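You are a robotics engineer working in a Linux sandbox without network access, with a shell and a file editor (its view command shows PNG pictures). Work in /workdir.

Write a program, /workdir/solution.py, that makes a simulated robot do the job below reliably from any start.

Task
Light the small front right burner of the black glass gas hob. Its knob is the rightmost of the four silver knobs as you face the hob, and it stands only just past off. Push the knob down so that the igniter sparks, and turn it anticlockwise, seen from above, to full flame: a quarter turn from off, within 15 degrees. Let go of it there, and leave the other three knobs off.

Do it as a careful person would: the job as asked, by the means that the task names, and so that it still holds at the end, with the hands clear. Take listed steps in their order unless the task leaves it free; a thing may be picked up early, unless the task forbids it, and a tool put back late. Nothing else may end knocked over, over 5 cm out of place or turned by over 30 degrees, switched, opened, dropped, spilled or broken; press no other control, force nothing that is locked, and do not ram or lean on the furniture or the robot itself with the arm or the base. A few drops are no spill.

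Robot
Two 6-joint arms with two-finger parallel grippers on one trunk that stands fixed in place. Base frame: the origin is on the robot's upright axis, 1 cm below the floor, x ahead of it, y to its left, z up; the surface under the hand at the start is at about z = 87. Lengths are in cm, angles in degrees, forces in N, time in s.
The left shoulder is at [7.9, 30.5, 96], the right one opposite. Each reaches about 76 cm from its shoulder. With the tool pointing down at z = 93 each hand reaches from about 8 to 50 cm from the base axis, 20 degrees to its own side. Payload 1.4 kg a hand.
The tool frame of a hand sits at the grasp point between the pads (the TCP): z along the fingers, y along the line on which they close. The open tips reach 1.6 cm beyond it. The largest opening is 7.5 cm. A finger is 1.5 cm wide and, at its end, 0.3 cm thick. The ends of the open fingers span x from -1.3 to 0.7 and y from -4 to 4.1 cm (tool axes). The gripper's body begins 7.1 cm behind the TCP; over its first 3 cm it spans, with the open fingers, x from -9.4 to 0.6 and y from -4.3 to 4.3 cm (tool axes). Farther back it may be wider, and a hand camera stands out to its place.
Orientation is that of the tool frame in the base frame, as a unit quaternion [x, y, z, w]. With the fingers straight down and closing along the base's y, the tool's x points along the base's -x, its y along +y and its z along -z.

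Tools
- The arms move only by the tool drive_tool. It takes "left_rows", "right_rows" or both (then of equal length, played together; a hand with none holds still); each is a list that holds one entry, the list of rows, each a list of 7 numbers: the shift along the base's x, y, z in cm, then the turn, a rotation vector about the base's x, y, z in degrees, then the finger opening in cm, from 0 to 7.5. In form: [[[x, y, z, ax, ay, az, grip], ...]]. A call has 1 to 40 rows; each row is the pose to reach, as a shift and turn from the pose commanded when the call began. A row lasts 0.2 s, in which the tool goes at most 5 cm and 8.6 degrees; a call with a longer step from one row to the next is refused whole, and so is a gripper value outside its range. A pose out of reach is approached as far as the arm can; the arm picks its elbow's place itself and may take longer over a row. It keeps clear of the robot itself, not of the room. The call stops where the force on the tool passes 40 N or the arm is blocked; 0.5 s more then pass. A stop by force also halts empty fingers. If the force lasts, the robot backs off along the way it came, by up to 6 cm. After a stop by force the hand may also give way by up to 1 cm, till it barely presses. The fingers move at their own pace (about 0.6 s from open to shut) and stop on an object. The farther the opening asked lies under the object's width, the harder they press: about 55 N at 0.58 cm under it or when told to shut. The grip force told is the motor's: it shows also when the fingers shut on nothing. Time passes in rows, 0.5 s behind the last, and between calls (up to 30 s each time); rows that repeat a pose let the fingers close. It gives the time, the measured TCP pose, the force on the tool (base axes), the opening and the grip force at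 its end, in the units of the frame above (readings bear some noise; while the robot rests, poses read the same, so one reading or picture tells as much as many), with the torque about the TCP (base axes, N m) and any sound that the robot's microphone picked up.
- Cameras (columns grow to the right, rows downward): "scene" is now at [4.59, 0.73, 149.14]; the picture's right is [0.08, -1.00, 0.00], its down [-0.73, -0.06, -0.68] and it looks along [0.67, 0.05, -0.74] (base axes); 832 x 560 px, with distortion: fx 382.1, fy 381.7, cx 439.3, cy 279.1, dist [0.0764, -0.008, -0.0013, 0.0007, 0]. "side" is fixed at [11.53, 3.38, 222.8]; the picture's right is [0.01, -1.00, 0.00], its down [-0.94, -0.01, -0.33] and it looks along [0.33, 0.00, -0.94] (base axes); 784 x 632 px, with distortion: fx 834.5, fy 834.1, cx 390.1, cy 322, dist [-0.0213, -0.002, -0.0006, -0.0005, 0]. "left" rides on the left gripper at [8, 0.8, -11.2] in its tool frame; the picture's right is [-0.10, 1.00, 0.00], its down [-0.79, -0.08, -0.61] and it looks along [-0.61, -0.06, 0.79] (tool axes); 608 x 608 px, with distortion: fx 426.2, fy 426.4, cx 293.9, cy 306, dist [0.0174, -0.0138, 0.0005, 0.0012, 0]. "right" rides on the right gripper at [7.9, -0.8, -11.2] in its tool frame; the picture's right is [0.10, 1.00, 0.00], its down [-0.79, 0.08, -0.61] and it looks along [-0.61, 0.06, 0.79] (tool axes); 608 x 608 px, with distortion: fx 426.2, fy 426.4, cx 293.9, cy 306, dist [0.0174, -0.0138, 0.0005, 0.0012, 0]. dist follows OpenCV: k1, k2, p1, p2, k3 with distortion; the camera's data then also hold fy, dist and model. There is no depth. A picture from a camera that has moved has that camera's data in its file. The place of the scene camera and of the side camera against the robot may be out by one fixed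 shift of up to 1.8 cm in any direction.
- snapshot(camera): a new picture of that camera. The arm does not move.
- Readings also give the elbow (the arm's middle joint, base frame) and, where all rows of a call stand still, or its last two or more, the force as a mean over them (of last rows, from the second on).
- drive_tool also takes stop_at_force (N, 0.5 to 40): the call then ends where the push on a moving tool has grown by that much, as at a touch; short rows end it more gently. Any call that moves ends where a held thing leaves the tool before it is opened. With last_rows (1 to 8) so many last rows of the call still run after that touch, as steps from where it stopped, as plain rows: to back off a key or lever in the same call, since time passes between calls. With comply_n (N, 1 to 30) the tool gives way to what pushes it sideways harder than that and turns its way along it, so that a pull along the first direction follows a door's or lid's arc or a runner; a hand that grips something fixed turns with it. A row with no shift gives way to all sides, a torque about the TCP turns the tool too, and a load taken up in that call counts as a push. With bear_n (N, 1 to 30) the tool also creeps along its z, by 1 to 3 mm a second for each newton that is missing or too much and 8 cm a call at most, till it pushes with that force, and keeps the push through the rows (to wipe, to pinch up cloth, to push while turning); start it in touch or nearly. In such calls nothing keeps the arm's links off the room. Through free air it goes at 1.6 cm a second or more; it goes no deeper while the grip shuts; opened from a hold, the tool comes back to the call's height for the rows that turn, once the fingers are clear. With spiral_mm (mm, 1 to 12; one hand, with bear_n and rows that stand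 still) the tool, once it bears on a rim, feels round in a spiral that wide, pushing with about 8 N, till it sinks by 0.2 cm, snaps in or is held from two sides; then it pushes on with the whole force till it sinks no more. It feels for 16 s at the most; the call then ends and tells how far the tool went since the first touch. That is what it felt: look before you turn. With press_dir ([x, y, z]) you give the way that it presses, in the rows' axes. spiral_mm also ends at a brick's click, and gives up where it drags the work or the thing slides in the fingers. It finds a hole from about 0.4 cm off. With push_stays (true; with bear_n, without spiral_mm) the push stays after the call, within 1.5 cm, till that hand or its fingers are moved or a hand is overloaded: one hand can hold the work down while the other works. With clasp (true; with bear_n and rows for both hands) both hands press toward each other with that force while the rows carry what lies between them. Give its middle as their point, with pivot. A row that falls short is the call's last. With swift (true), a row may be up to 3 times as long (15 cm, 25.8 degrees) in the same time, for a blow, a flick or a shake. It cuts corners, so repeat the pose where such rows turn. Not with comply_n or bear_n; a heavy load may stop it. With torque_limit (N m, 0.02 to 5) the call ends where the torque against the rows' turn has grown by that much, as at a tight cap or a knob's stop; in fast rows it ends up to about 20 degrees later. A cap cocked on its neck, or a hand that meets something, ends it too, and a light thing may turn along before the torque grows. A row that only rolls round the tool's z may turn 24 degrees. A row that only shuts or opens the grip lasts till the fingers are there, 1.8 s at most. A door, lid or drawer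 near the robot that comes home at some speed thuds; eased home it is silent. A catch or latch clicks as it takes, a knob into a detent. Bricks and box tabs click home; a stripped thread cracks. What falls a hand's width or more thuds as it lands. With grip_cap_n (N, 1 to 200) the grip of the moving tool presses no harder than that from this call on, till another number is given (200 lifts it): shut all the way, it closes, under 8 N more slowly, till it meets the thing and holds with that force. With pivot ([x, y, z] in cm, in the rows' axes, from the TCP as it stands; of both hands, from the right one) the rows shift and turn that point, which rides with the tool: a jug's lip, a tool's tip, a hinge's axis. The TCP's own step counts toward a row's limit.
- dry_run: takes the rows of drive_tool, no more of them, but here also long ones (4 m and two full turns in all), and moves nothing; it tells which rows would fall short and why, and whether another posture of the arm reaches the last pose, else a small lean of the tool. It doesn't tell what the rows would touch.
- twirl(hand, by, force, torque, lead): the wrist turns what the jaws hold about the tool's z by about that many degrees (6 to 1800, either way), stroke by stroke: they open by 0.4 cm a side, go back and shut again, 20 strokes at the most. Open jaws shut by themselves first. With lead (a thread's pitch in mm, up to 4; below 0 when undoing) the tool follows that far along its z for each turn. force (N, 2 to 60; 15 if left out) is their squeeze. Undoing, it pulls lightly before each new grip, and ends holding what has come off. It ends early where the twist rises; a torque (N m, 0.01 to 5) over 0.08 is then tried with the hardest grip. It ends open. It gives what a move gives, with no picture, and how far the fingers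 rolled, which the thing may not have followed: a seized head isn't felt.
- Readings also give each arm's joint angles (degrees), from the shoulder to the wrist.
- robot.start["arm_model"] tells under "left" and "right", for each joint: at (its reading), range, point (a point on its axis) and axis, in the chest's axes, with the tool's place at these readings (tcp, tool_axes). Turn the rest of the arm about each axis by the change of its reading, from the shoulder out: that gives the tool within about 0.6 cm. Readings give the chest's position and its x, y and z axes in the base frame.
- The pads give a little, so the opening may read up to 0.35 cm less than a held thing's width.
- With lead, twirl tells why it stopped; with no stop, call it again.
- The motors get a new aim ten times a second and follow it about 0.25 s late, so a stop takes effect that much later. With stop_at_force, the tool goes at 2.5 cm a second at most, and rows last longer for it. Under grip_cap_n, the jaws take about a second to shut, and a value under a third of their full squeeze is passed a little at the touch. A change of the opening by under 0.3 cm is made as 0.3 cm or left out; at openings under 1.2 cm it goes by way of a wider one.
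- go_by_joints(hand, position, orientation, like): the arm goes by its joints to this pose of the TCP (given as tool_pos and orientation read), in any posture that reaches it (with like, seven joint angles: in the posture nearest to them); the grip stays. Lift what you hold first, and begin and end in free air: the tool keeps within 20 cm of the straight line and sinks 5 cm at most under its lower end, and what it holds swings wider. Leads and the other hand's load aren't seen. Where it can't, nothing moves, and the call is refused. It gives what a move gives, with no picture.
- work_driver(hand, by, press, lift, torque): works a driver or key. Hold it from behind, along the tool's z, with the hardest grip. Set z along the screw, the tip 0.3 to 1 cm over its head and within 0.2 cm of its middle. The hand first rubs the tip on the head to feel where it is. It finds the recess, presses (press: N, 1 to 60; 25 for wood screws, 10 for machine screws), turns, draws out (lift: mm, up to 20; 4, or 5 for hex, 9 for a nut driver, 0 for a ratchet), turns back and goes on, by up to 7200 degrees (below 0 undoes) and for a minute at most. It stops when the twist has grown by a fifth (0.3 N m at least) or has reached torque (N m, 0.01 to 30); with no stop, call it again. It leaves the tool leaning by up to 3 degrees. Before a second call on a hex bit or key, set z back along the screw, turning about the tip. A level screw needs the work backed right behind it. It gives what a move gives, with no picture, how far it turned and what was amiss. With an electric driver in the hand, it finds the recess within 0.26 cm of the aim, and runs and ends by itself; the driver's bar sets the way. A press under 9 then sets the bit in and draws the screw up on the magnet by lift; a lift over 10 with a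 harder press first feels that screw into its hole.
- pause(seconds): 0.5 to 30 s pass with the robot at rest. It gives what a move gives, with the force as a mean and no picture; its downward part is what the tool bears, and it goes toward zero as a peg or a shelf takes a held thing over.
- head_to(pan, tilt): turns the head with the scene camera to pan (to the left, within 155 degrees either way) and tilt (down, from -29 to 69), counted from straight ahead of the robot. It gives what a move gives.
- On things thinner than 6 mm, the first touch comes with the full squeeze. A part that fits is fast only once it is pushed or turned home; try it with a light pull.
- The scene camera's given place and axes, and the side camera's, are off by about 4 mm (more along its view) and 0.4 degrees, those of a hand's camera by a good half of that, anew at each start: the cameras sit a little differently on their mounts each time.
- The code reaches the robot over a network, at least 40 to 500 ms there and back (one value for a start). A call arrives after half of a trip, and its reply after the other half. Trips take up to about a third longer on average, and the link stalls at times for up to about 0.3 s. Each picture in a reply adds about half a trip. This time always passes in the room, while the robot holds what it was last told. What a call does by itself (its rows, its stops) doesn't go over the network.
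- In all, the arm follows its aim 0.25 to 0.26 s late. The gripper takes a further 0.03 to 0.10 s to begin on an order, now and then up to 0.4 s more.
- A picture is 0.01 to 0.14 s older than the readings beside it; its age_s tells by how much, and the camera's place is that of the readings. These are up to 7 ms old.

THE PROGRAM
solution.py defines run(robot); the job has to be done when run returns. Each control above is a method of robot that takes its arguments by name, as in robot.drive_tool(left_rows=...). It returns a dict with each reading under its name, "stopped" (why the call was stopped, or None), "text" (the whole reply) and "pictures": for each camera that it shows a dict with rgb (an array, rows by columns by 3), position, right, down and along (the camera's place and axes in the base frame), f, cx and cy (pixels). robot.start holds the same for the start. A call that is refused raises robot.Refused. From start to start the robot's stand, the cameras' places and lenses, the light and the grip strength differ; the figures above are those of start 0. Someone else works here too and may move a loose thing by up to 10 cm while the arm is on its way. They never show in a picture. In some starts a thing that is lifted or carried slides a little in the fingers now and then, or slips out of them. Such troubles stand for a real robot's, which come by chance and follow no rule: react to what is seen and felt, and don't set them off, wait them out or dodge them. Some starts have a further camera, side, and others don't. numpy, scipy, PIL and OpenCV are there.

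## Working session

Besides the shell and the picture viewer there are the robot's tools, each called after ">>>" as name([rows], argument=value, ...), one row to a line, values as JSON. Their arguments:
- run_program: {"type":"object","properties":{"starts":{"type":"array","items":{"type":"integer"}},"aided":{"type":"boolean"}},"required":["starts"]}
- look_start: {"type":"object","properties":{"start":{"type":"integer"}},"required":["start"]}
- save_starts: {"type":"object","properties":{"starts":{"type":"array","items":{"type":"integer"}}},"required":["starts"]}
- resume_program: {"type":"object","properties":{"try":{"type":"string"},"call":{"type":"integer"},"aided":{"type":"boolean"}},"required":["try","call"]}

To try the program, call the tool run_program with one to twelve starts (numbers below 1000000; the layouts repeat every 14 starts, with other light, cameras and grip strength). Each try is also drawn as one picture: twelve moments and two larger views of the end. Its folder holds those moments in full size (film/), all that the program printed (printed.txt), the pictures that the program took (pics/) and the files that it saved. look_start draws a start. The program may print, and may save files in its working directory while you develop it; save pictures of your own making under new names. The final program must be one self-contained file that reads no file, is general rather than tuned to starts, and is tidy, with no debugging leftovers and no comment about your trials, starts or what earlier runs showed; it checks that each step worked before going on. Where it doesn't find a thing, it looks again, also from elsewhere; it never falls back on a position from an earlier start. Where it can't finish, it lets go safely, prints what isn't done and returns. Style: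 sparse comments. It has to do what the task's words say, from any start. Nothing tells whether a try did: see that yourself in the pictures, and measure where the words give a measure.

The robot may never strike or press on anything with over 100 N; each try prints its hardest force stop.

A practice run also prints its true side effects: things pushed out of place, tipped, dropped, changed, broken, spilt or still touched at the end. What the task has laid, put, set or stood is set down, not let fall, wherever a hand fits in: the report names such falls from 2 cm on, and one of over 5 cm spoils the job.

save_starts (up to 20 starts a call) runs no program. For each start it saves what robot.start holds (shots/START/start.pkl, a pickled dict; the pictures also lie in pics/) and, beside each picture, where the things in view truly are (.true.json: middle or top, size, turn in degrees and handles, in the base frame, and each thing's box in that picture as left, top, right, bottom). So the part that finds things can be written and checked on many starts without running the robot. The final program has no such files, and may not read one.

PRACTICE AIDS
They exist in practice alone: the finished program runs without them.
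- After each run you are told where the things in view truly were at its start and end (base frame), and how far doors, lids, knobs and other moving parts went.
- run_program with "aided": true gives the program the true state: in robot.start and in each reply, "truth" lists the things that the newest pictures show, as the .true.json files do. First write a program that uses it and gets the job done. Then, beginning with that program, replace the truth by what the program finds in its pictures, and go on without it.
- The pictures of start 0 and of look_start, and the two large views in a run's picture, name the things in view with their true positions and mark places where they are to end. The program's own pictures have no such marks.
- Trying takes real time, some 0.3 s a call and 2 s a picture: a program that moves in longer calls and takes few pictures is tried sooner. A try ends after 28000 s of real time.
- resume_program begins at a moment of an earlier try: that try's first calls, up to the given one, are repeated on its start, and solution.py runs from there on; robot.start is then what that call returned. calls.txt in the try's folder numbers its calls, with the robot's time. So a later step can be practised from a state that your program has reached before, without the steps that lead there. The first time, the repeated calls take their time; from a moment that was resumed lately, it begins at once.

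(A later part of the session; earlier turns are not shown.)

```bash
cd /workdir; ls shots/0 shots/0/pics; cat shots/0/pics/000_scene.true.json; echo; python3 -c "
import pickle,json
d=pickle.load(open('shots/0/start.pkl','rb'))
for k,v in d.items():
    if k=='pictures':
        for c,p in v.items(): print(c,{a:(b if a!='rgb' else b.shape) for a,b in p.items()})
    else: print(k,repr(v))
"
python3 -c "
import pickle,json
for s in range(14):
    d=pickle.load(open(f'shots/{s}/start.pkl','rb'))
    t=json.load(open(f'shots/{s}/pics/000_scene.true.json'))
    print(s, d['left_tool_pos'], d['right_tool_pos'], d['head pan, tilt'], list(d['pictures']), d['pictures']['scene']['position'],d['pictures']['scene']['f'])
    print(t)
"
```

```text
shots/0:
pics
start.pkl

shots/0/pics:
000_left.json
000_left.png
000_left.true.json
000_right.json
000_right.png
000_right.true.json
000_scene.json
000_scene.png
000_scene.true.json
000_side.json
000_side.png
000_side.true.json
{"time_s": 0.0, "things": [{"name": "small burner knob", "centre": [69.7, 4.6, 94.9], "handles": [[69.7, 4.6, 95.2]], "moves": "turns", "axis": [0.0, 0.0, 1.0], "pivot": [69.7, 4.6, 94.8], "now": 12.0, "shut_open": [0.0, 180.0], "box": [431, 216, 449, 234]}, {"name": "measuring jug", "centre": [42.0, -55.9, 94.2], "size": [17.3, 12.0, 14.5], "yaw": -88.0, "tilt": 0, "foot_top_z": [87.0, 101.5], "handles": [[42.2, -63.9, 95.0]], "box": [743, 298, 882, 413]}, {"name": "left middle cupboard door", "centre": [34.4, 34.2, 49.7], "handles": [[30.1, 20.5, 71.0]], "moves": "turns", "axis": [0.0, 0.0, -1.0], "pivot": [33.1, 51.4, 49.6], "now": 0.0, "shut_open": [0.0, 108.0], "box": [175, 408, 391, 506]}, {"name": "left right cupboard door", "centre": [36.3, -35.1, 49.7], "handles": [[32.0, -48.8, 71.0]], "moves": "turns",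 "axis": [0.0, 0.0, -1.0], "pivot": [34.9, -17.9, 49.6], "now": 0.0, "shut_open": [0.0, 108.0], "box": [506, 425, 752, 522]}, {"name": "battery drawer", "centre": [69.2, 40.3, 88.6], "handles": [[63.6, 40.2, 89.4]], "moves": "slides", "axis": [-1.0, -0.03, 0.0], "now": 0.0, "shut_open": [0.0, 8.2], "box": [256, 245, 301, 258]}, {"name": "wok burner knob top", "centre": [69.2, 22.9, 93.6], "handles": [[69.2, 22.9, 96.1]], "moves": "slides", "axis": [0.0, 0.0, -1.0], "now": -0.0, "shut_open": [0.0, 0.3], "box": [347, 213, 364, 224]}, {"name": "wok burner knob", "centre": [69.2, 22.9, 94.9], "handles": [[69.2, 22.9, 95.2]], "moves": "turns", "axis": [0.0, 0.0, 1.0], "pivot": [69.2, 22.9, 94.8], "now": 0.0, "shut_open": [0.0, 180.0], "box": [347, 214, 366, 232]}]}
stopped None
text 'clock: 0.0\nleft_tool_pos: [29.24, 37.78, 88.47]\nleft_orientation: [0.0, 1.0, 0.004, 0.002]\nleft_ft_force: [-0.2, 0.0, 0.5]\nleft_torque: [0.02, -0.01, 0.0]\nleft_grip_width: 7.52\nleft_grasp_force: 0.1\nleft_joint angles: [-15.5, 7.2, 0.0, 119.1, 53.4, 90.4, -15.5]\nleft_elbow: [11.08, 31.4, 122.21]\nright_tool_pos: [30.55, -30.24, 88.45]\nright_orientation: [0.0, 1.0, -0.003, 0.0]\nright_ft_force: [-0.1, -0.7, -0.4]\nright_torque: [0.04, 0.04, -0.01]\nright_grip_width: 7.52\nright_grasp_force: 0.2\nright_joint angles: [-0.3, 8.0, 0.0, 118.4, 53.7, 90.3, -0.3]\nright_elbow: [11.71, -29.99, 122.09]\nchest position: [0.02, 0.02, 96.0]\nchest axes: [[1.0, 0.0, 0.0], [0.0, 1.0, 0.0], [0.0, 0.0, 1.0]]\nhead pan, tilt: [4.5, 47.5]'
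clock 0.0
left_tool_pos [29.24, 37.78, 88.47]
left_orientation [0.0, 1.0, 0.004, 0.002]
left_ft_force [-0.2, 0.0, 0.5]
left_torque [0.02, -0.01, 0.0]
left_grip_width 7.52
left_grasp_force 0.1
left_joint angles [-15.5, 7.2, 0.0, 119.1, 53.4, 90.4, -15.5]
left_elbow [11.08, 31.4, 122.21]
right_tool_pos [30.55, -30.24, 88.45]
right_orientation [0.0, 1.0, -0.003, 0.0]
right_ft_force [-0.1, -0.7, -0.4]
right_torque [0.04, 0.04, -0.01]
right_grip_width 7.52
right_grasp_force 0.2
right_joint angles [-0.3, 8.0, 0.0, 118.4, 53.7, 90.3, -0.3]
right_elbow [11.71, -29.99, 122.09]
chest position [0.02, 0.02, 96.0]
chest axes [[1.0, 0.0, 0.0], [0.0, 1.0, 0.0], [0.0, 0.0, 1.0]]
head pan, tilt [4.5, 47.5]
scene {'position': array([  4.59,   0.73, 149.14]), 'right': array([ 0.0793, -0.9969,  0.    ]), 'down': array([-0.7349, -0.0585, -0.6756]), 'along': array([ 0.6735,  0.0536, -0.7372]), 'f': 382.1, 'cx': 439.3, 'cy': 279.1, 'fy': 381.7, 'dist': array([ 0.0764, -0.008 , -0.0013,  0.0007,  0.    ]), 'model': 'radial', 'age_s': 0.049, 'rgb': (560, 832, 3)}
right {'position': array([ 22.59, -31.06,  99.68]), 'right': array([-0.0976,  0.9953, -0.0044]), 'down': array([0.7872, 0.0799, 0.6116]), 'along': array([ 0.6089,  0.0562, -0.7912]), 'f': 426.2, 'cx': 293.9, 'cy': 306.0, 'fy': 426.4, 'dist': array([ 0.0174, -0.0138,  0.0005,  0.0012,  0.    ]), 'model': 'radial', 'age_s': 0.03, 'rgb': (608, 608, 3)}
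left {'position': array([21.09, 38.54, 99.68]), 'right': array([0.0976, 0.9952, 0.0089]), 'down': array([ 0.7845, -0.0824,  0.6146]), 'along': array([ 0.6124, -0.0529, -0.7888]), 'f': 426.2, 'cx': 293.9, 'cy': 306.0, 'fy': 426.4, 'dist': array([ 0.0174, -0.0138,  0.0005,  0.0012,  0.    ]), 'model': 'radial', 'age_s': 0.037, 'rgb': (608, 608, 3)}
side {'position': array([ 11.53,   3.38, 222.8 ]), 'right': array([ 0.0145, -0.9999,  0.    ]), 'down': array([-0.9433, -0.0137, -0.3318]), 'along': array([ 0.3318,  0.0048, -0.9434]), 'f': 834.5, 'cx': 390.1, 'cy': 322.0, 'fy': 834.1, 'dist': array([-0.0213, -0.002 , -0.0006, -0.0005,  0.    ]), 'model': 'radial', 'age_s': 0.052, 'rgb': (632, 784, 3)}
arm_model {'left': {'at': [-15.48, 7.16, 0.0, 119.15, 53.36, 90.4, -15.5], 'range': [[-148.0, 173.0], [-88.0, 118.0], [0.0, 0.0], [2.0, 175.0], [-88.0, 88.0], [2.0, 178.0], [-118.0, 118.0]], 'point': [[6.0, 30.0, -4.09], [7.93, 30.53, 0.0], [7.93, 30.53, 0.0], [11.1, 31.41, 26.19], [33.55, 37.63, 16.52], [37.4, 38.7, 9.15], [33.6, 37.67, 5.59]], 'axis': [[0.0, 0.0, -1.0], [-0.2669, 0.9637, 0.0], [0.0, 0.0, 0.0], [-0.2669, 0.9637, 0.0], [-0.2669, 0.9637, 0.0], [0.9637, 0.2669, 0.0059], [-0.0038, -0.0083, 1.0]], 'slides': [False, False, False, False, False, False, False], 'tcp': [29.25, 37.78, -7.52], 'tool_axes': [[-1.0, 0.0003, -0.0038], [0.0003, 1.0, 0.0083], [0.0038, 0.0083, -1.0]]}, 'right': {'at': [-0.3, 7.95, 0.0, 118.38, 53.69, 90.27, -0.29], 'range': [[-148.0, 173.0], [-88.0, 118.0], [0.0, 0.0], [2.0, 175.0], [-88.0, 88.0], [2.0, 178.0], [-118.0, 118.0]], 'point': [[6.0, -30.0, -4.09], [8.0, -30.01, 0.0], [8.0, -30.01, 0.0], [11.65, -30.03, 26.15], [34.94, -30.15, 16.46], [38.89, -30.17, 9.06], [34.94, -30.17, 5.53]], 'axis': [[0.0, 0.0, 1.0], [0.0053, 1.0, 0.0], [0.0, 0.0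, 0.0], [0.0053, 1.0, 0.0], [0.0053, 1.0, 0.0], [-1.0, 0.0053, 0.0005], [-0.0005, -0.0048, -1.0]], 'slides': [False, False, False, False, False, False, False], 'tcp': [30.53, -30.23, -7.56], 'tool_axes': [[-1.0, 0.0003, 0.0005], [0.0003, 1.0, -0.0048], [-0.0005, -0.0048, -1.0]]}}
0 [29.24, 37.78, 88.47] [30.55, -30.24, 88.45] [4.5, 47.5] ['scene', 'right', 'left', 'side'] [  4.59   0.73 149.14] 382.1
{'time_s': 0.0, 'things': [{'name': 'small burner knob', 'centre': [69.7, 4.6, 94.9], 'handles': [[69.7, 4.6, 95.2]], 'moves': 'turns', 'axis': [0.0, 0.0, 1.0], 'pivot': [69.7, 4.6, 94.8], 'now': 12.0, 'shut_open': [0.0, 180.0], 'box': [431, 216, 449, 234]}, {'name': 'measuring jug', 'centre': [42.0, -55.9, 94.2], 'size': [17.3, 12.0, 14.5], 'yaw': -88.0, 'tilt': 0, 'foot_top_z': [87.0, 101.5], 'handles': [[42.2, -63.9, 95.0]], 'box': [743, 298, 882, 413]}, {'name': 'left middle cupboard door', 'centre': [34.4, 34.2, 49.7], 'handles': [[30.1, 20.5, 71.0]], 'moves': 'turns', 'axis': [0.0, 0.0, -1.0], 'pivot': [33.1, 51.4, 49.6], 'now': 0.0, 'shut_open': [0.0, 108.0], 'box': [175, 408, 391, 506]}, {'name': 'left right cupboard door', 'centre': [36.3, -35.1, 49.7], 'handles': [[32.0, -48.8, 71.0]], 'moves': 'turns', 'axis': [0.0, 0.0, -1.0], 'pivot': [34.9, -17.9, 49.6], 'now': 0.0, 'shut_open': [0.0, 108.0], 'box': [506, 425, 752, 522]}, {'name': 'battery drawer', 'centre': [69.2, 40.3, 88.6], 'handles': [[63.6, 40.2, 89.4]], 'moves': 'slides', 'axis': [-1.0, -0.03, 0.0], 'now': 0.0, 'shut_open': [0.0, 8.2], 'box': [256, 245, 301, 258]}, {'name': 'wok burner knob top', 'centre': [69.2, 22.9, 93.6], 'handles': [[69.2, 22.9, 96.1]], 'moves': 'slides', 'axis': [0.0, 0.0, -1.0], 'now': -0.0, 'shut_open': [0.0, 0.3], 'box': [347, 213, 364, 224]}, {'name': 'wok burner knob', 'centre':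 [69.2, 22.9, 94.9], 'handles': [[69.2, 22.9, 95.2]], 'moves': 'turns', 'axis': [0.0, 0.0, 1.0], 'pivot': [69.2, 22.9, 94.8], 'now': 0.0, 'shut_open': [0.0, 180.0], 'box': [347, 214, 366, 232]}]}
1 [30.89, 29.94, 88.63] [30.52, -30.06, 88.46] [6.2, 40.1] ['scene', 'right', 'left', 'side'] [  5.31   1.07 150.37] 343.5
{'time_s': 0.0, 'things': [{'name': 'small burner knob', 'centre': [72.4, 6.6, 94.8], 'handles': [[72.4, 6.6, 95.1]], 'moves': 'turns', 'axis': [0.0, 0.0, 1.0], 'pivot': [72.4, 6.6, 94.7], 'now': 12.0, 'shut_open': [0.0, 180.0], 'box': [442, 267, 457, 283]}, {'name': 'measuring jug', 'centre': [47.6, -55.1, 94.1], 'size': [17.3, 12.0, 14.5], 'yaw': -86.0, 'tilt': 0, 'foot_top_z': [86.9, 101.4], 'handles': [[48.2, -63.1, 94.8]], 'box': [754, 335, 885, 443]}, {'name': 'left middle cupboard door', 'centre': [35.7, 34.5, 49.6], 'handles': [[32.1, 20.6, 70.9]], 'moves': 'turns', 'axis': [0.0, 0.0, -1.0], 'pivot': [33.6, 51.6, 49.5], 'now': 0.0, 'shut_open': [0.0, 108.0], 'box': [207, 447, 404, 549]}, {'name': 'left right cupboard door', 'centre': [40.9, -34.7, 49.6], 'handles': [[37.3, -48.6, 70.9]], 'moves': 'turns', 'axis': [0.0, 0.0, -1.0], 'pivot': [38.8, -17.6, 49.5], 'now': 0.0, 'shut_open': [0.0, 108.0], 'box': [516, 458, 753, 563]}, {'name': 'wok burner knob top', 'centre': [71.0, 24.8, 93.5], 'handles': [[71.0, 24.8, 96.0]], 'moves': 'slides', 'axis': [0.0, 0.0, -1.0], 'now': -0.0, 'shut_open': [0.0, 0.3], 'box': [369, 267, 384, 275]}, {'name': 'wok burner knob', 'centre': [71.0, 24.8, 94.8], 'handles': [[71.0, 24.8, 95.1]], 'moves': 'turns', 'axis': [0.0, 0.0, 1.0], 'pivot': [71.0, 24.8, 94.7], 'now': 0.0, 'shut_open': [0.0, 180.0], 'box': [368, 267, 385, 282]}, {'name': 'battery drawer', 'centre': [70.1, 42.3, 88.5], 'handles': [[64.6, 41.9, 89.3]], 'moves':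 'slides', 'axis': [-1.0, -0.07, 0.0], 'now': 0.0, 'shut_open': [0.0, 8.2], 'box': [289, 295, 328, 307]}, {'name': 'back left burner knob top', 'centre': [71.5, 18.8, 93.5], 'handles': [[71.5, 18.8, 96.0]], 'moves': 'slides', 'axis': [0.0, 0.0, -1.0], 'now': -0.0, 'shut_open': [0.0, 0.3], 'box': [393, 267, 408, 276]}, {'name': 'back left burner knob', 'centre': [71.5, 18.8, 94.8], 'handles': [[71.5, 18.8, 95.1]], 'moves': 'turns', 'axis': [0.0, 0.0, 1.0], 'pivot': [71.5, 18.8, 94.7], 'now': 0.0, 'shut_open': [0.0, 180.0], 'box': [393, 268, 409, 283]}, {'name': 'back right burner knob top', 'centre': [71.9, 12.7, 93.5], 'handles': [[71.9, 12.7, 96.0]], 'moves': 'slides', 'axis': [0.0, 0.0, -1.0], 'now': -0.0, 'shut_open': [0.0, 0.3], 'box': [418, 267, 432, 276]}, {'name': 'back right burner knob', 'centre': [71.9, 12.7, 94.8], 'handles': [[71.9, 12.7, 95.1]], 'moves': 'turns', 'axis': [0.0, 0.0, 1.0], 'pivot': [71.9, 12.7, 94.7], 'now': 0.0, 'shut_open': [0.0, 180.0], 'box': [418, 267, 432, 283]}]}
2 [30.01, 24.61, 88.46] [30.57, -30.03, 88.44] [-13.2, 47.1] ['scene', 'right', 'left', 'side'] [  4.43  -2.12 149.2 ] 397.0
{'time_s': 0.0, 'things': [{'name': 'small burner knob', 'centre': [71.0, -0.5, 94.5], 'handles': [[71.0, -0.5, 94.9]], 'moves': 'turns', 'axis': [0.0, 0.0, 1.0], 'pivot': [71.0, -0.5, 94.5], 'now': 12.0, 'shut_open': [0.0, 180.0], 'box': [346, 221, 366, 239]}, {'name': 'measuring jug', 'centre': [48.6, -63.2, 93.9], 'size': [17.3, 12.0, 14.5], 'yaw': -83.0, 'tilt': 0, 'foot_top_z': [86.7, 101.2], 'handles': [[49.5, -71.1, 94.6]], 'box': [653, 207, 749, 264]}, {'name': 'battery drawer', 'centre': [67.3, 35.1, 88.3], 'handles': [[61.8, 34.5, 89.1]], 'moves': 'slides', 'axis': [-0.99, -0.11, 0.0], 'now': 0.0, 'shut_open': [0.0, 8.2], 'box': [143, 294, 206,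 311]}, {'name': 'left middle cupboard door', 'centre': [33.3, 25.9, 49.4], 'handles': [[30.1, 11.9, 70.7]], 'moves': 'turns', 'axis': [0.0, 0.0, -1.0], 'pivot': [30.4, 42.9, 49.3], 'now': 0.0, 'shut_open': [0.0, 108.0], 'box': [130, 446, 377, 576]}, {'name': 'wok burner knob top', 'centre': [68.9, 17.7, 93.3], 'handles': [[68.9, 17.7, 95.8]], 'moves': 'slides', 'axis': [0.0, 0.0, -1.0], 'now': -0.0, 'shut_open': [0.0, 0.3], 'box': [251, 239, 272, 252]}, {'name': 'wok burner knob', 'centre': [68.9, 17.7, 94.5], 'handles': [[68.9, 17.7, 94.9]], 'moves': 'turns', 'axis': [0.0, 0.0, 1.0], 'pivot': [68.9, 17.7, 94.5], 'now': 0.0, 'shut_open': [0.0, 180.0], 'box': [251, 240, 276, 260]}, {'name': 'back left burner knob top', 'centre': [69.6, 11.6, 93.3], 'handles': [[69.6, 11.6, 95.8]], 'moves': 'slides', 'axis': [0.0, 0.0, -1.0], 'now': -0.0, 'shut_open': [0.0, 0.3], 'box': [284, 233, 304, 245]}, {'name': 'back left burner knob', 'centre': [69.6, 11.6, 94.5], 'handles': [[69.6, 11.6, 94.9]], 'moves': 'turns', 'axis': [0.0, 0.0, 1.0], 'pivot': [69.6, 11.6, 94.5], 'now': 0.0, 'shut_open': [0.0, 180.0], 'box': [284, 233, 307, 253]}, {'name': 'left right cupboard door', 'centre': [41.1, -43.0, 49.4], 'handles': [[38.0, -57.0, 70.7]], 'moves': 'turns', 'axis': [0.0, 0.0, -1.0], 'pivot': [38.3, -26.0, 49.3], 'now': 0.0, 'shut_open': [0.0, 108.0], 'box': [487, 336, 670, 486]}, {'name': 'back right burner knob top', 'centre': [70.3, 5.6, 93.3], 'handles': [[70.3, 5.6, 95.8]], 'moves': 'slides', 'axis': [0.0, 0.0, -1.0], 'now': -0.0, 'shut_open': [0.0, 0.3], 'box': [316, 226, 335, 238]}]}
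3 [30.72, 29.81, 88.48] [30.64, -30.3, 88.43] [-6.7, 46.9] ['scene', 'right', 'left', 'side'] [  4.62  -1.09 149.24] 396.9
{'time_s': 0.0, 'things': [{'name': 'small burner knob', 'centre': [74.8, -2.0, 94.9], 'handles': [[74.8, -2.0, 95.2]], 'moves': 'turns', 'axis': [0.0, 0.0, 1.0], 'pivot': [74.8, -2.0, 94.8], 'now': 12.0, 'shut_open': [0.0, 180.0], 'box': [399, 216, 417, 233]}, {'name': 'left middle cupboard door', 'centre': [36.9, 24.1, 49.7], 'handles': [[33.9, 10.1, 71.0]], 'moves': 'turns', 'axis': [0.0, 0.0, -1.0], 'pivot': [34.0, 41.1, 49.6], 'now': 0.0, 'shut_open': [0.0, 108.0], 'box': [167, 425, 400, 557]}, {'name': 'battery drawer', 'centre': [70.9, 33.5, 88.6], 'handles': [[65.4, 32.9, 89.4]], 'moves': 'slides', 'axis': [-0.99, -0.12, 0.0], 'now': 0.0, 'shut_open': [0.0, 8.2], 'box': [216, 272, 268, 290]}, {'name': 'measuring jug', 'centre': [52.9, -64.8, 94.2], 'size': [17.3, 12.0, 14.5], 'yaw': -83.0, 'tilt': 0, 'foot_top_z': [87.0, 101.5], 'handles': [[53.9, -72.8, 95.0]], 'box': [699, 223, 812, 297]}, {'name': 'left right cupboard door', 'centre': [45.3, -44.7, 49.7], 'handles': [[42.3, -58.7, 71.0]], 'moves': 'turns', 'axis': [0.0, 0.0, -1.0], 'pivot': [42.4, -27.7, 49.6], 'now': 0.0, 'shut_open': [0.0, 108.0], 'box': [511, 351, 717, 491]}, {'name': 'wok burner knob top', 'centre': [72.6, 16.2, 93.6], 'handles': [[72.6, 16.2, 96.1]], 'moves': 'slides', 'axis': [0.0, 0.0, -1.0], 'now': -0.0, 'shut_open': [0.0, 0.3], 'box': [313, 226, 331, 238]}, {'name': 'wok burner knob', 'centre': [72.6, 16.2, 94.9], 'handles': [[72.6, 16.2, 95.2]], 'moves': 'turns', 'axis': [0.0, 0.0, 1.0], 'pivot': [72.6, 16.2, 94.8], 'now': 0.0, 'shut_open': [0.0, 180.0], 'box': [312, 227, 333, 246]}, {'name': 'right middle cupboard door', 'centre': [41.1, -10.1, 49.7], 'handles':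 [[34.8, 2.9, 71.0]], 'moves': 'turns', 'axis': [0.0, 0.0, 1.0], 'pivot': [42.3, -27.3, 49.6], 'now': 0.0, 'shut_open': [0.0, 108.0], 'box': [378, 385, 551, 516]}]}
4 [39.77, 29.95, 88.61] [39.78, -30.08, 88.46] [7.7, 29.5] ['scene', 'right', 'left', 'side'] [  6.04   1.44 152.3 ] 368.3
{'time_s': 0.0, 'things': [{'name': 'small burner knob', 'centre': [70.6, 4.9, 93.3], 'handles': [[70.6, 4.9, 93.6]], 'moves': 'turns', 'axis': [0.0, 0.0, 1.0], 'pivot': [70.6, 4.9, 93.2], 'now': 12.0, 'shut_open': [0.0, 180.0], 'box': [450, 355, 467, 372]}, {'name': 'measuring jug', 'centre': [42.3, -55.4, 92.6], 'size': [17.3, 12.0, 14.5], 'yaw': -89.0, 'tilt': 0, 'foot_top_z': [85.4, 99.9], 'handles': [[42.5, -63.4, 93.4]], 'box': [804, 519, 862, 583]}, {'name': 'wok burner knob top', 'centre': [70.2, 23.2, 92.0], 'handles': [[70.2, 23.2, 94.5]], 'moves': 'slides', 'axis': [0.0, 0.0, -1.0], 'now': -0.0, 'shut_open': [0.0, 0.3], 'box': [371, 348, 387, 359]}, {'name': 'wok burner knob', 'centre': [70.2, 23.2, 93.3], 'handles': [[70.2, 23.2, 93.6]], 'moves': 'turns', 'axis': [0.0, 0.0, 1.0], 'pivot': [70.2, 23.2, 93.2], 'now': 0.0, 'shut_open': [0.0, 180.0], 'box': [371, 348, 388, 366]}, {'name': 'battery drawer', 'centre': [70.3, 40.6, 87.0], 'handles': [[64.8, 40.6, 87.8]], 'moves': 'slides', 'axis': [-1.0, -0.02, 0.0], 'now': 0.0, 'shut_open': [0.0, 8.2]}, {'name': 'back left burner knob top', 'centre': [70.4, 17.1, 92.0], 'handles': [[70.4, 17.1, 94.5]], 'moves': 'slides', 'axis': [0.0, 0.0, -1.0], 'now': -0.0, 'shut_open': [0.0, 0.3], 'box': [398, 350, 413, 361]}, {'name': 'back left burner knob', 'centre': [70.4, 17.1, 93.3], 'handles': [[70.4, 17.1, 93.6]], 'moves': 'turns', 'axis': [0.0, 0.0, 1.0], 'pivot': [70.4, 17.1, 93.2], 'now': 0.0, 'shut_open': [0.0, 180.0], 'box': [397, 351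, 414, 368]}, {'name': 'back right burner knob top', 'centre': [70.5, 11.0, 92.0], 'handles': [[70.5, 11.0, 94.5]], 'moves': 'slides', 'axis': [0.0, 0.0, -1.0], 'now': -0.0, 'shut_open': [0.0, 0.3], 'box': [424, 352, 439, 363]}, {'name': 'back right burner knob', 'centre': [70.5, 11.0, 93.3], 'handles': [[70.5, 11.0, 93.6]], 'moves': 'turns', 'axis': [0.0, 0.0, 1.0], 'pivot': [70.5, 11.0, 93.2], 'now': 0.0, 'shut_open': [0.0, 180.0], 'box': [424, 352, 440, 370]}, {'name': 'trivet', 'centre': [77.6, -40.2, 86.3], 'size': [17.2, 17.2, 1.9], 'yaw': -89.0, 'tilt': 0, 'foot_top_z': [85.4, 87.3], 'box': [611, 357, 697, 414]}, {'name': 'small burner knob top', 'centre': [70.6, 4.9, 92.0], 'handles': [[70.6, 4.9, 94.5]], 'moves': 'slides', 'axis': [0.0, 0.0, -1.0], 'now': -0.0, 'shut_open': [0.0, 0.3], 'box': [450, 354, 466, 365]}, {'name': 'large pan support', 'centre': [78.9, 39.6, 94.0], 'size': [18.6, 18.6, 5.6], 'yaw': -90.0, 'tilt': 0, 'foot_top_z': [91.2, 96.7], 'box': [281, 300, 365, 358]}, {'name': 'wok burner crown', 'centre': [78.9, 39.6, 93.8], 'size': [11.1, 11.1, 2.8], 'yaw': -89.0, 'tilt': 0, 'foot_top_z': [92.4, 95.2], 'box': [307, 315, 349, 345]}, {'name': 'ring-shaped outer burner cap', 'centre': [78.9, 39.6, 94.3], 'size': [12.0, 12.0, 0.4], 'yaw': -89.0, 'tilt': 0, 'foot_top_z': [94.1, 94.5], 'box': [301, 312, 350, 341]}, {'name': 'left right cupboard door', 'centre': [36.8, -34.6, 48.1], 'handles': [[32.4, -48.2, 69.4]], 'moves': 'turns', 'axis': [0.0, 0.0, -1.0], 'pivot': [35.6, -17.4, 48.0], 'now': 0.0, 'shut_open': [0.0, 108.0]}, {'name': 'wok burner cap', 'centre': [78.9, 39.6, 94.8], 'size': [6.0, 6.0, 0.9], 'yaw': -89.0, 'tilt': 0, 'foot_top_z': [94.4, 95.3], 'box': [313, 317, 338, 331]}]}
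< truncated lines 56-67 >
...'centre': [71.1, -5.1, 91.6], 'handles': [[71.1, -5.1, 94.1]], 'moves': 'slides', 'axis': [0.0, 0.0, -1.0], 'now': -0.0, 'shut_open': [0.0, 0.3], 'box': [451, 277, 463, 285]}, {'name': 'trivet', 'centre': [74.8, -50.6, 86.0], 'size': [17.3, 17.3, 1.8], 'yaw': -93.0, 'tilt': 0, 'foot_top_z': [85.0, 86.9], 'box': [578, 273, 637, 288]}, {'name': 'battery', 'centre': [75.3, 50.5, 88.1], 'size': [3.3, 3.3, 6.2], 'yaw': -103.0, 'tilt': 0, 'foot_top_z': [85.0, 91.2], 'box': [260, 276, 274, 284]}, {'name': 'left middle cupboard door', 'centre': [38.3, 27.2, 47.8], 'handles': [[32.9, 13.9, 69.0]], 'moves': 'turns', 'axis': [0.0, 0.0, -1.0], 'pivot': [38.4, 44.5, 47.6], 'now': 0.0, 'shut_open': [0.0, 108.0], 'box': [243, 433, 410, 523]}, {'name': 'battery', 'centre': [74.0, 55.1, 88.1], 'size': [3.3, 3.3, 6.2], 'yaw': -78.0, 'tilt': 0, 'foot_top_z': [85.0, 91.2], 'box': [241, 278, 256, 286]}, {'name': 'large pan support', 'centre': [82.0, 28.9, 93.6], 'size': [18.6, 18.6, 5.6], 'yaw': -94.0, 'tilt': 0, 'foot_top_z': [90.8, 96.4], 'box': [308, 237, 377, 284]}, {'name': 'wok burner crown', 'centre': [82.0, 28.9, 93.5], 'size': [11.1, 11.1, 2.8], 'yaw': -93.0, 'tilt': 0, 'foot_top_z': [92.0, 94.9], 'box': [329, 249, 364, 274]}, {'name': 'ring-shaped outer burner cap', 'centre': [82.0, 28.9, 94.0], 'size': [12.0, 12.0, 0.4], 'yaw': -93.0, 'tilt': 0, 'foot_top_z': [93.8, 94.2], 'box': [324, 246, 365, 271]}, {'name': 'wok burner cap', 'centre': [82.0, 28.9, 94.5], 'size': [6.0, 6.0, 0.9], 'yaw': -93.0, 'tilt': 0, 'foot_top_z': [94.0, 94.9], 'box': [334, 250, 354, 262]}]}
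11 [39.68, 29.98, 88.57] [39.79, -30.11, 88.46] [6.7, 50.3] ['scene', 'right', 'left', 'side'] [  4.24   1.04 148.69] 408.4
{'time_s': 0.0, 'things': [{'name': 'small burner knob', 'centre': [71.2, -5.1, 93.3], 'handles': [[71.2, -5.1, 93.6]], 'moves': 'turns', 'axis': [0.0, 0.0, 1.0], 'pivot': [71.2, -5.1, 93.2], 'now': 12.0, 'shut_open': [0.0, 180.0], 'box': [497, 195, 517, 214]}, {'name': 'battery drawer', 'centre': [74.2, 30.5, 87.0], 'handles': [[68.7, 31.0, 87.8]], 'moves': 'slides', 'axis': [-1.0, 0.07, 0.0], 'now': 0.0, 'shut_open': [0.0, 8.2], 'box': [320, 207, 361, 223]}, {'name': 'wok burner knob top', 'centre': [72.5, 13.1, 92.0], 'handles': [[72.5, 13.1, 94.5]], 'moves': 'slides', 'axis': [0.0, 0.0, -1.0], 'now': -0.0, 'shut_open': [0.0, 0.3], 'box': [411, 184, 429, 195]}, {'name': 'wok burner knob', 'centre': [72.5, 13.1, 93.3], 'handles': [[72.5, 13.1, 93.6]], 'moves': 'turns', 'axis': [0.0, 0.0, 1.0], 'pivot': [72.5, 13.1, 93.2], 'now': 0.0, 'shut_open': [0.0, 180.0], 'box': [411, 184, 430, 204]}, {'name': 'trivet', 'centre': [73.9, -50.6, 86.3], 'size': [17.5, 17.5, 1.8], 'yaw': -94.0, 'tilt': 0, 'foot_top_z': [85.4, 87.2], 'box': [687, 206, 739, 213]}, {'name': 'back left burner knob top', 'centre': [72.1, 7.1, 92.0], 'handles': [[72.1, 7.1, 94.5]], 'moves': 'slides', 'axis': [0.0, 0.0, -1.0], 'now': -0.0, 'shut_open': [0.0, 0.3], 'box': [440, 188, 458, 199]}, {'name': 'back left burner knob', 'centre': [72.1, 7.1, 93.3], 'handles': [[72.1, 7.1, 93.6]], 'moves': 'turns', 'axis': [0.0, 0.0, 1.0], 'pivot': [72.1, 7.1, 93.2], 'now': 0.0, 'shut_open': [0.0, 180.0], 'box': [440, 188, 458, 207]}, {'name': 'small burner knob top', 'centre': [71.2, -5.1, 92.0], 'handles': [[71.2, -5.1, 94.5]], 'moves': 'slides', 'axis': [0.0, 0.0, -1.0], 'now': -0.0, 'shut_open':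 [0.0, 0.3], 'box': [498, 194, 517, 206]}, {'name': 'left middle cupboard door', 'centre': [39.0, 27.9, 48.1], 'handles': [[33.4, 14.7, 69.4]], 'moves': 'turns', 'axis': [0.0, 0.0, -1.0], 'pivot': [39.4, 45.1, 48.0], 'now': 0.0, 'shut_open': [0.0, 108.0], 'box': [237, 357, 420, 479]}, {'name': 'battery', 'centre': [76.4, 50.5, 88.5], 'size': [3.3, 3.3, 6.2], 'yaw': -104.0, 'tilt': 0, 'foot_top_z': [85.4, 91.6], 'box': [252, 171, 271, 184]}, {'name': 'left right cupboard door', 'centre': [33.9, -41.2, 48.1], 'handles': [[28.2, -54.4, 69.4]], 'moves': 'turns', 'axis': [0.0, 0.0, -1.0], 'pivot': [34.3, -24.0, 48.0], 'now': 0.0, 'shut_open': [0.0, 108.0], 'box': [537, 423, 804, 539]}, {'name': 'back right burner knob top', 'centre': [71.6, 1.0, 92.0], 'handles': [[71.6, 1.0, 94.5]], 'moves': 'slides', 'axis': [0.0, 0.0, -1.0], 'now': -0.0, 'shut_open': [0.0, 0.3], 'box': [469, 191, 487, 202]}, {'name': 'large pan support', 'centre': [82.7, 28.7, 94.0], 'size': [18.6, 18.6, 5.6], 'yaw': -95.0, 'tilt': 0, 'foot_top_z': [91.2, 96.8], 'box': [312, 125, 402, 192]}, {'name': 'wok burner crown', 'centre': [82.7, 28.7, 93.8], 'size': [11.1, 11.1, 2.8], 'yaw': -94.0, 'tilt': 0, 'foot_top_z': [92.4, 95.3], 'box': [337, 144, 384, 178]}, {'name': 'back right burner knob', 'centre': [71.6, 1.0, 93.3], 'handles': [[71.6, 1.0, 93.6]], 'moves': 'turns', 'axis': [0.0, 0.0, 1.0], 'pivot': [71.6, 1.0, 93.2], 'now': 0.0, 'shut_open': [0.0, 180.0], 'box': [468, 191, 487, 211]}, {'name': 'ring-shaped outer burner cap', 'centre': [82.7, 28.7, 94.4], 'size': [12.0, 12.0, 0.4], 'yaw': -94.0, 'tilt': 0, 'foot_top_z': [94.2, 94.6], 'box': [332, 141, 386, 173]}]}
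12 [39.72, 29.98, 88.56] [39.87, -29.94, 88.43] [5.6, 49.1] ['scene', 'right', 'left', 'side'] [  4.4    0.89 148.88] 389.6
{'time_s': 0.0, 'things': [{'name': 'small burner knob', 'centre': [70.5, -0.3, 93.1], 'handles': [[70.5, -0.3, 93.4]], 'moves': 'turns', 'axis': [0.0, 0.0, 1.0], 'pivot': [70.5, -0.3, 93.0], 'now': 12.0, 'shut_open': [0.0, 180.0], 'box': [470, 208, 488, 227]}, {'name': 'measuring jug', 'centre': [41.0, -60.0, 92.5], 'size': [17.3, 12.0, 14.5], 'yaw': -90.0, 'tilt': 0, 'foot_top_z': [85.2, 99.7], 'handles': [[41.0, -68.1, 93.2]]}, {'name': 'battery drawer', 'centre': [70.9, 35.4, 86.9], 'handles': [[65.3, 35.4, 87.6]], 'moves': 'slides', 'axis': [-1.0, 0.0, 0.0], 'now': 0.0, 'shut_open': [0.0, 8.2], 'box': [315, 232, 340, 243]}, {'name': 'wok burner knob top', 'centre': [70.5, 17.9, 91.8], 'handles': [[70.5, 17.9, 94.3]], 'moves': 'slides', 'axis': [0.0, 0.0, -1.0], 'now': -0.0, 'shut_open': [0.0, 0.3], 'box': [387, 202, 403, 213]}, {'name': 'wok burner knob', 'centre': [70.5, 17.9, 93.1], 'handles': [[70.5, 17.9, 93.4]], 'moves': 'turns', 'axis': [0.0, 0.0, 1.0], 'pivot': [70.5, 17.9, 93.0], 'now': 0.0, 'shut_open': [0.0, 180.0], 'box': [387, 203, 404, 221]}, {'name': 'back left burner knob top', 'centre': [70.5, 11.8, 91.8], 'handles': [[70.5, 11.8, 94.3]], 'moves': 'slides', 'axis': [0.0, 0.0, -1.0], 'now': -0.0, 'shut_open': [0.0, 0.3], 'box': [415, 204, 431, 215]}, {'name': 'back left burner knob', 'centre': [70.5, 11.8, 93.1], 'handles': [[70.5, 11.8, 93.4]], 'moves': 'turns', 'axis': [0.0, 0.0, 1.0], 'pivot': [70.5, 11.8, 93.0], 'now': 0.0, 'shut_open': [0.0, 180.0], 'box': [415, 204, 431, 223]}, {'name': 'back right burner knob top', 'centre': [70.5, 5.7, 91.8], 'handles': [[70.5, 5.7, 94.3]], 'moves': 'slides', 'axis': [0.0, 0.0, -1.0], 'now':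 -0.0, 'shut_open': [0.0, 0.3], 'box': [442, 206, 459, 216]}, {'name': 'back right burner knob', 'centre': [70.5, 5.7, 93.1], 'handles': [[70.5, 5.7, 93.4]], 'moves': 'turns', 'axis': [0.0, 0.0, 1.0], 'pivot': [70.5, 5.7, 93.0], 'now': 0.0, 'shut_open': [0.0, 180.0], 'box': [442, 208, 459, 225]}, {'name': 'trivet', 'centre': [76.5, -45.6, 86.1], 'size': [17.4, 17.4, 1.7], 'yaw': -90.0, 'tilt': 0, 'foot_top_z': [85.2, 86.9], 'box': [634, 208, 699, 247]}, {'name': 'large pan support', 'centre': [79.5, 34.1, 93.8], 'size': [18.6, 18.6, 5.6], 'yaw': -91.0, 'tilt': 0, 'foot_top_z': [91.0, 96.6], 'box': [287, 150, 375, 213]}, {'name': 'wok burner crown', 'centre': [79.5, 34.1, 93.7], 'size': [11.1, 11.1, 2.8], 'yaw': -90.0, 'tilt': 0, 'foot_top_z': [92.2, 95.1], 'box': [313, 167, 359, 199]}, {'name': 'ring-shaped outer burner cap', 'centre': [79.5, 34.1, 94.2], 'size': [12.0, 12.0, 0.4], 'yaw': -90.0, 'tilt': 0, 'foot_top_z': [94.0, 94.4], 'box': [307, 164, 359, 195]}, {'name': 'wok burner cap', 'centre': [79.5, 34.1, 94.7], 'size': [6.0, 6.0, 0.9], 'yaw': -90.0, 'tilt': 0, 'foot_top_z': [94.2, 95.1], 'box': [320, 169, 346, 185]}, {'name': 'left middle cupboard door', 'centre': [36.0, 30.2, 48.0], 'handles': [[31.3, 16.6, 69.2]], 'moves': 'turns', 'axis': [0.0, 0.0, -1.0], 'pivot': [35.2, 47.4, 47.8], 'now': 0.0, 'shut_open': [0.0, 108.0], 'box': [222, 383, 412, 489]}, {'name': 'left right cupboard door', 'centre': [35.9, -39.1, 48.0], 'handles': [[31.2, -52.7, 69.2]], 'moves': 'turns', 'axis': [0.0, 0.0, -1.0], 'pivot': [35.1, -21.9, 47.8], 'now': 0.0, 'shut_open': [0.0, 108.0], 'box': [525, 419, 788, 522]}]}
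13 [39.62, 29.96, 88.69] [39.76, -29.81, 88.43] [4.2, 35.5] ['scene', 'right', 'left', 'side'] [  5.72   0.77 151.2 ] 387.0
{'time_s': 0.0, 'things': [{'name': 'small burner knob', 'centre': [70.7, 1.4, 93.2], 'handles': [[70.7, 1.4, 93.5]], 'moves': 'turns', 'axis': [0.0, 0.0, 1.0], 'pivot': [70.7, 1.4, 93.1], 'now': 12.0, 'shut_open': [0.0, 180.0], 'box': [447, 312, 465, 330]}, {'name': 'measuring jug', 'centre': [42.8, -59.0, 92.6], 'size': [17.3, 12.0, 14.5], 'yaw': -89.0, 'tilt': 0, 'foot_top_z': [85.3, 99.8], 'handles': [[42.9, -67.1, 93.3]], 'box': [877, 478, 889, 489]}, {'name': 'battery drawer', 'centre': [70.2, 37.1, 86.9], 'handles': [[64.7, 37.0, 87.7]], 'moves': 'slides', 'axis': [-1.0, -0.02, 0.0], 'now': 0.0, 'shut_open': [0.0, 8.2], 'box': [296, 341, 320, 353]}, {'name': 'wok burner knob top', 'centre': [70.3, 19.6, 91.9], 'handles': [[70.3, 19.6, 94.4]], 'moves': 'slides', 'axis': [0.0, 0.0, -1.0], 'now': -0.0, 'shut_open': [0.0, 0.3], 'box': [367, 309, 384, 320]}, {'name': 'wok burner knob', 'centre': [70.3, 19.6, 93.2], 'handles': [[70.3, 19.6, 93.5]], 'moves': 'turns', 'axis': [0.0, 0.0, 1.0], 'pivot': [70.3, 19.6, 93.1], 'now': 0.0, 'shut_open': [0.0, 180.0], 'box': [367, 311, 384, 328]}, {'name': 'back left burner knob top', 'centre': [70.4, 13.5, 91.9], 'handles': [[70.4, 13.5, 94.4]], 'moves': 'slides', 'axis': [0.0, 0.0, -1.0], 'now': -0.0, 'shut_open': [0.0, 0.3], 'box': [394, 310, 410, 320]}, {'name': 'back left burner knob', 'centre': [70.4, 13.5, 93.2], 'handles': [[70.4, 13.5, 93.5]], 'moves': 'turns', 'axis': [0.0, 0.0, 1.0], 'pivot': [70.4, 13.5, 93.1], 'now': 0.0, 'shut_open': [0.0, 180.0], 'box': [393, 311, 411, 328]}, {'name': 'back right burner knob top', 'centre': [70.5, 7.5, 91.9], 'handles': [[70.5, 7.5, 94.4]], 'moves': 'slides', 'axis':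 [0.0, 0.0, -1.0], 'now': -0.0, 'shut_open': [0.0, 0.3], 'box': [421, 311, 437, 321]}, {'name': 'back right burner knob', 'centre': [70.5, 7.5, 93.2], 'handles': [[70.5, 7.5, 93.5]], 'moves': 'turns', 'axis': [0.0, 0.0, 1.0], 'pivot': [70.5, 7.5, 93.1], 'now': 0.0, 'shut_open': [0.0, 180.0], 'box': [420, 312, 438, 329]}, {'name': 'large pan support', 'centre': [78.9, 36.1, 93.9], 'size': [18.6, 18.6, 5.6], 'yaw': -90.0, 'tilt': 0, 'foot_top_z': [91.1, 96.7], 'box': [270, 264, 357, 322]}, {'name': 'wok burner crown', 'centre': [78.9, 36.1, 93.7], 'size': [11.1, 11.1, 2.8], 'yaw': -89.0, 'tilt': 0, 'foot_top_z': [92.3, 95.2], 'box': [295, 278, 340, 309]}, {'name': 'ring-shaped outer burner cap', 'centre': [78.9, 36.1, 94.3], 'size': [12.0, 12.0, 0.4], 'yaw': -89.0, 'tilt': 0, 'foot_top_z': [94.1, 94.5], 'box': [290, 275, 341, 305]}, {'name': 'wok burner cap', 'centre': [78.9, 36.1, 94.8], 'size': [6.0, 6.0, 0.9], 'yaw': -89.0, 'tilt': 0, 'foot_top_z': [94.3, 95.2], 'box': [302, 280, 328, 295]}, {'name': 'trivet', 'centre': [77.9, -43.7, 86.2], 'size': [16.8, 16.8, 1.8], 'yaw': -89.0, 'tilt': 0, 'foot_top_z': [85.3, 87.1], 'box': [607, 307, 684, 345]}, {'name': 'left middle cupboard door', 'centre': [35.5, 31.0, 48.0], 'handles': [[31.1, 17.4, 69.3]], 'moves': 'turns', 'axis': [0.0, 0.0, -1.0], 'pivot': [34.2, 48.2, 47.9], 'now': 0.0, 'shut_open': [0.0, 108.0], 'box': [178, 521, 384, 575]}, {'name': 'battery', 'centre': [70.5, 57.2, 88.4], 'size': [3.3, 3.3, 6.2], 'yaw': -99.0, 'tilt': 0, 'foot_top_z': [85.3, 91.5], 'box': [208, 313, 226, 324]}]}
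```

```bash
cd /workdir; python3 -c "
import pickle,json, numpy as np, cv2
ims=[]
for s in range(14):
    d=pickle.load(open(f'shots/{s}/start.pkl','rb'))
    t=json.load(open(f'shots/{s}/pics/000_scene.true.json'))
    k={x['name']:x for x in t['things']}
    a=k['small burner knob']; b=k['wok burner knob']
    v=np.array(b['centre'])-a['centre']
    print(s, d['left_tool_pos'], d['right_tool_pos'], d['head pan, tilt'], 'side' in d['pictures'], d['pictures']['scene']['f'],d['pictures']['scene']['rgb'].shape,d['pictures']['right']['f'], a['centre'],a['now'], round(np.degrees(np.arctan2(-v[0],v[1])),1), round(np.linalg.norm(v),2))
    im=d['pictures']['scene']['rgb']
    x,y=(a['box'][0]+a['box'][2])//2,(a['box'][1]+a['box'][3])//2
    ims.append(cv2.resize(im[y-50:y+50,x-130:x+40],None,fx=3,fy=3,interpolation=cv2.INTER_CUBIC))
ims.append(ims[0]*0)
cv2.imwrite('m.png',np.vstack([np.hstack(ims[i:i+3]) for i in range(0,15,3)])[...,::-1])
"
```

```text
0 [29.24, 37.78, 88.47] [30.55, -30.24, 88.45] [4.5, 47.5] True 382.1 (560, 832, 3) 426.2 [69.7, 4.6, 94.9] 12.0 1.6 18.31
1 [30.89, 29.94, 88.63] [30.52, -30.06, 88.46] [6.2, 40.1] True 343.5 (560, 832, 3) 426.2 [72.4, 6.6, 94.8] 12.0 4.4 18.25
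2 [30.01, 24.61, 88.46] [30.57, -30.03, 88.44] [-13.2, 47.1] True 397.0 (560, 832, 3) 426.2 [71.0, -0.5, 94.5] 12.0 6.6 18.32
3 [30.72, 29.81, 88.48] [30.64, -30.3, 88.43] [-6.7, 46.9] True 396.9 (560, 832, 3) 426.2 [74.8, -2.0, 94.9] 12.0 6.9 18.33
4 [39.77, 29.95, 88.61] [39.78, -30.08, 88.46] [7.7, 29.5] True 368.3 (560, 832, 3) 426.2 [70.6, 4.9, 93.3] 12.0 1.3 18.3
5 [39.69, 29.72, 88.67] [39.95, -30.02, 88.56] [2.9, 44.8] True 311.1 (560, 832, 3) 426.2 [71.9, 5.7, 93.4] 12.0 2.8 18.32
6 [39.95, 29.85, 88.47] [39.77, -30.17, 88.45] [16.6, 44.0] True 369.9 (560, 832, 3) 426.2 [72.6, -1.3, 93.7] 12.0 -6.0 18.3
7 [30.62, 29.76, 103.25] [23.66, -46.3, 103.47] [-24.3, 34.1] True 319.4 (560, 832, 3) 426.2 [69.8, -1.3, 94.7] 12.0 -1.9 18.31
8 [39.81, 29.8, 89.62] [39.79, -30.29, 88.55] [3.5, 23.6] True 325.9 (560, 832, 3) 426.2 [71.0, -4.0, 93.8] 12.0 -4.4 18.35
9 [39.63, 29.96, 88.63] [39.89, -30.03, 88.58] [4.2, 32.1] True 310.0 (560, 832, 3) 426.2 [68.8, -0.2, 94.1] 12.0 0.6 18.3
10 [39.78, 30.34, 88.56] [39.73, -30.02, 88.44] [0.0, 40.1] True 306.2 (560, 832, 3) 426.2 [71.1, -5.1, 92.9] 12.0 -3.1 18.23
11 [39.68, 29.98, 88.57] [39.79, -30.11, 88.46] [6.7, 50.3] True 408.4 (560, 832, 3) 426.2 [71.2, -5.1, 93.3] 12.0 -4.1 18.25
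12 [39.72, 29.98, 88.56] [39.87, -29.94, 88.43] [5.6, 49.1] True 389.6 (560, 832, 3) 426.2 [70.5, -0.3, 93.1] 12.0 -0.0 18.2
13 [39.62, 29.96, 88.69] [39.76, -29.81, 88.43] [4.2, 35.5] True 387.0 (560, 832, 3) 426.2 [70.7, 1.4, 93.2] 12.0 1.3 18.2
```

View /workdir/m.png

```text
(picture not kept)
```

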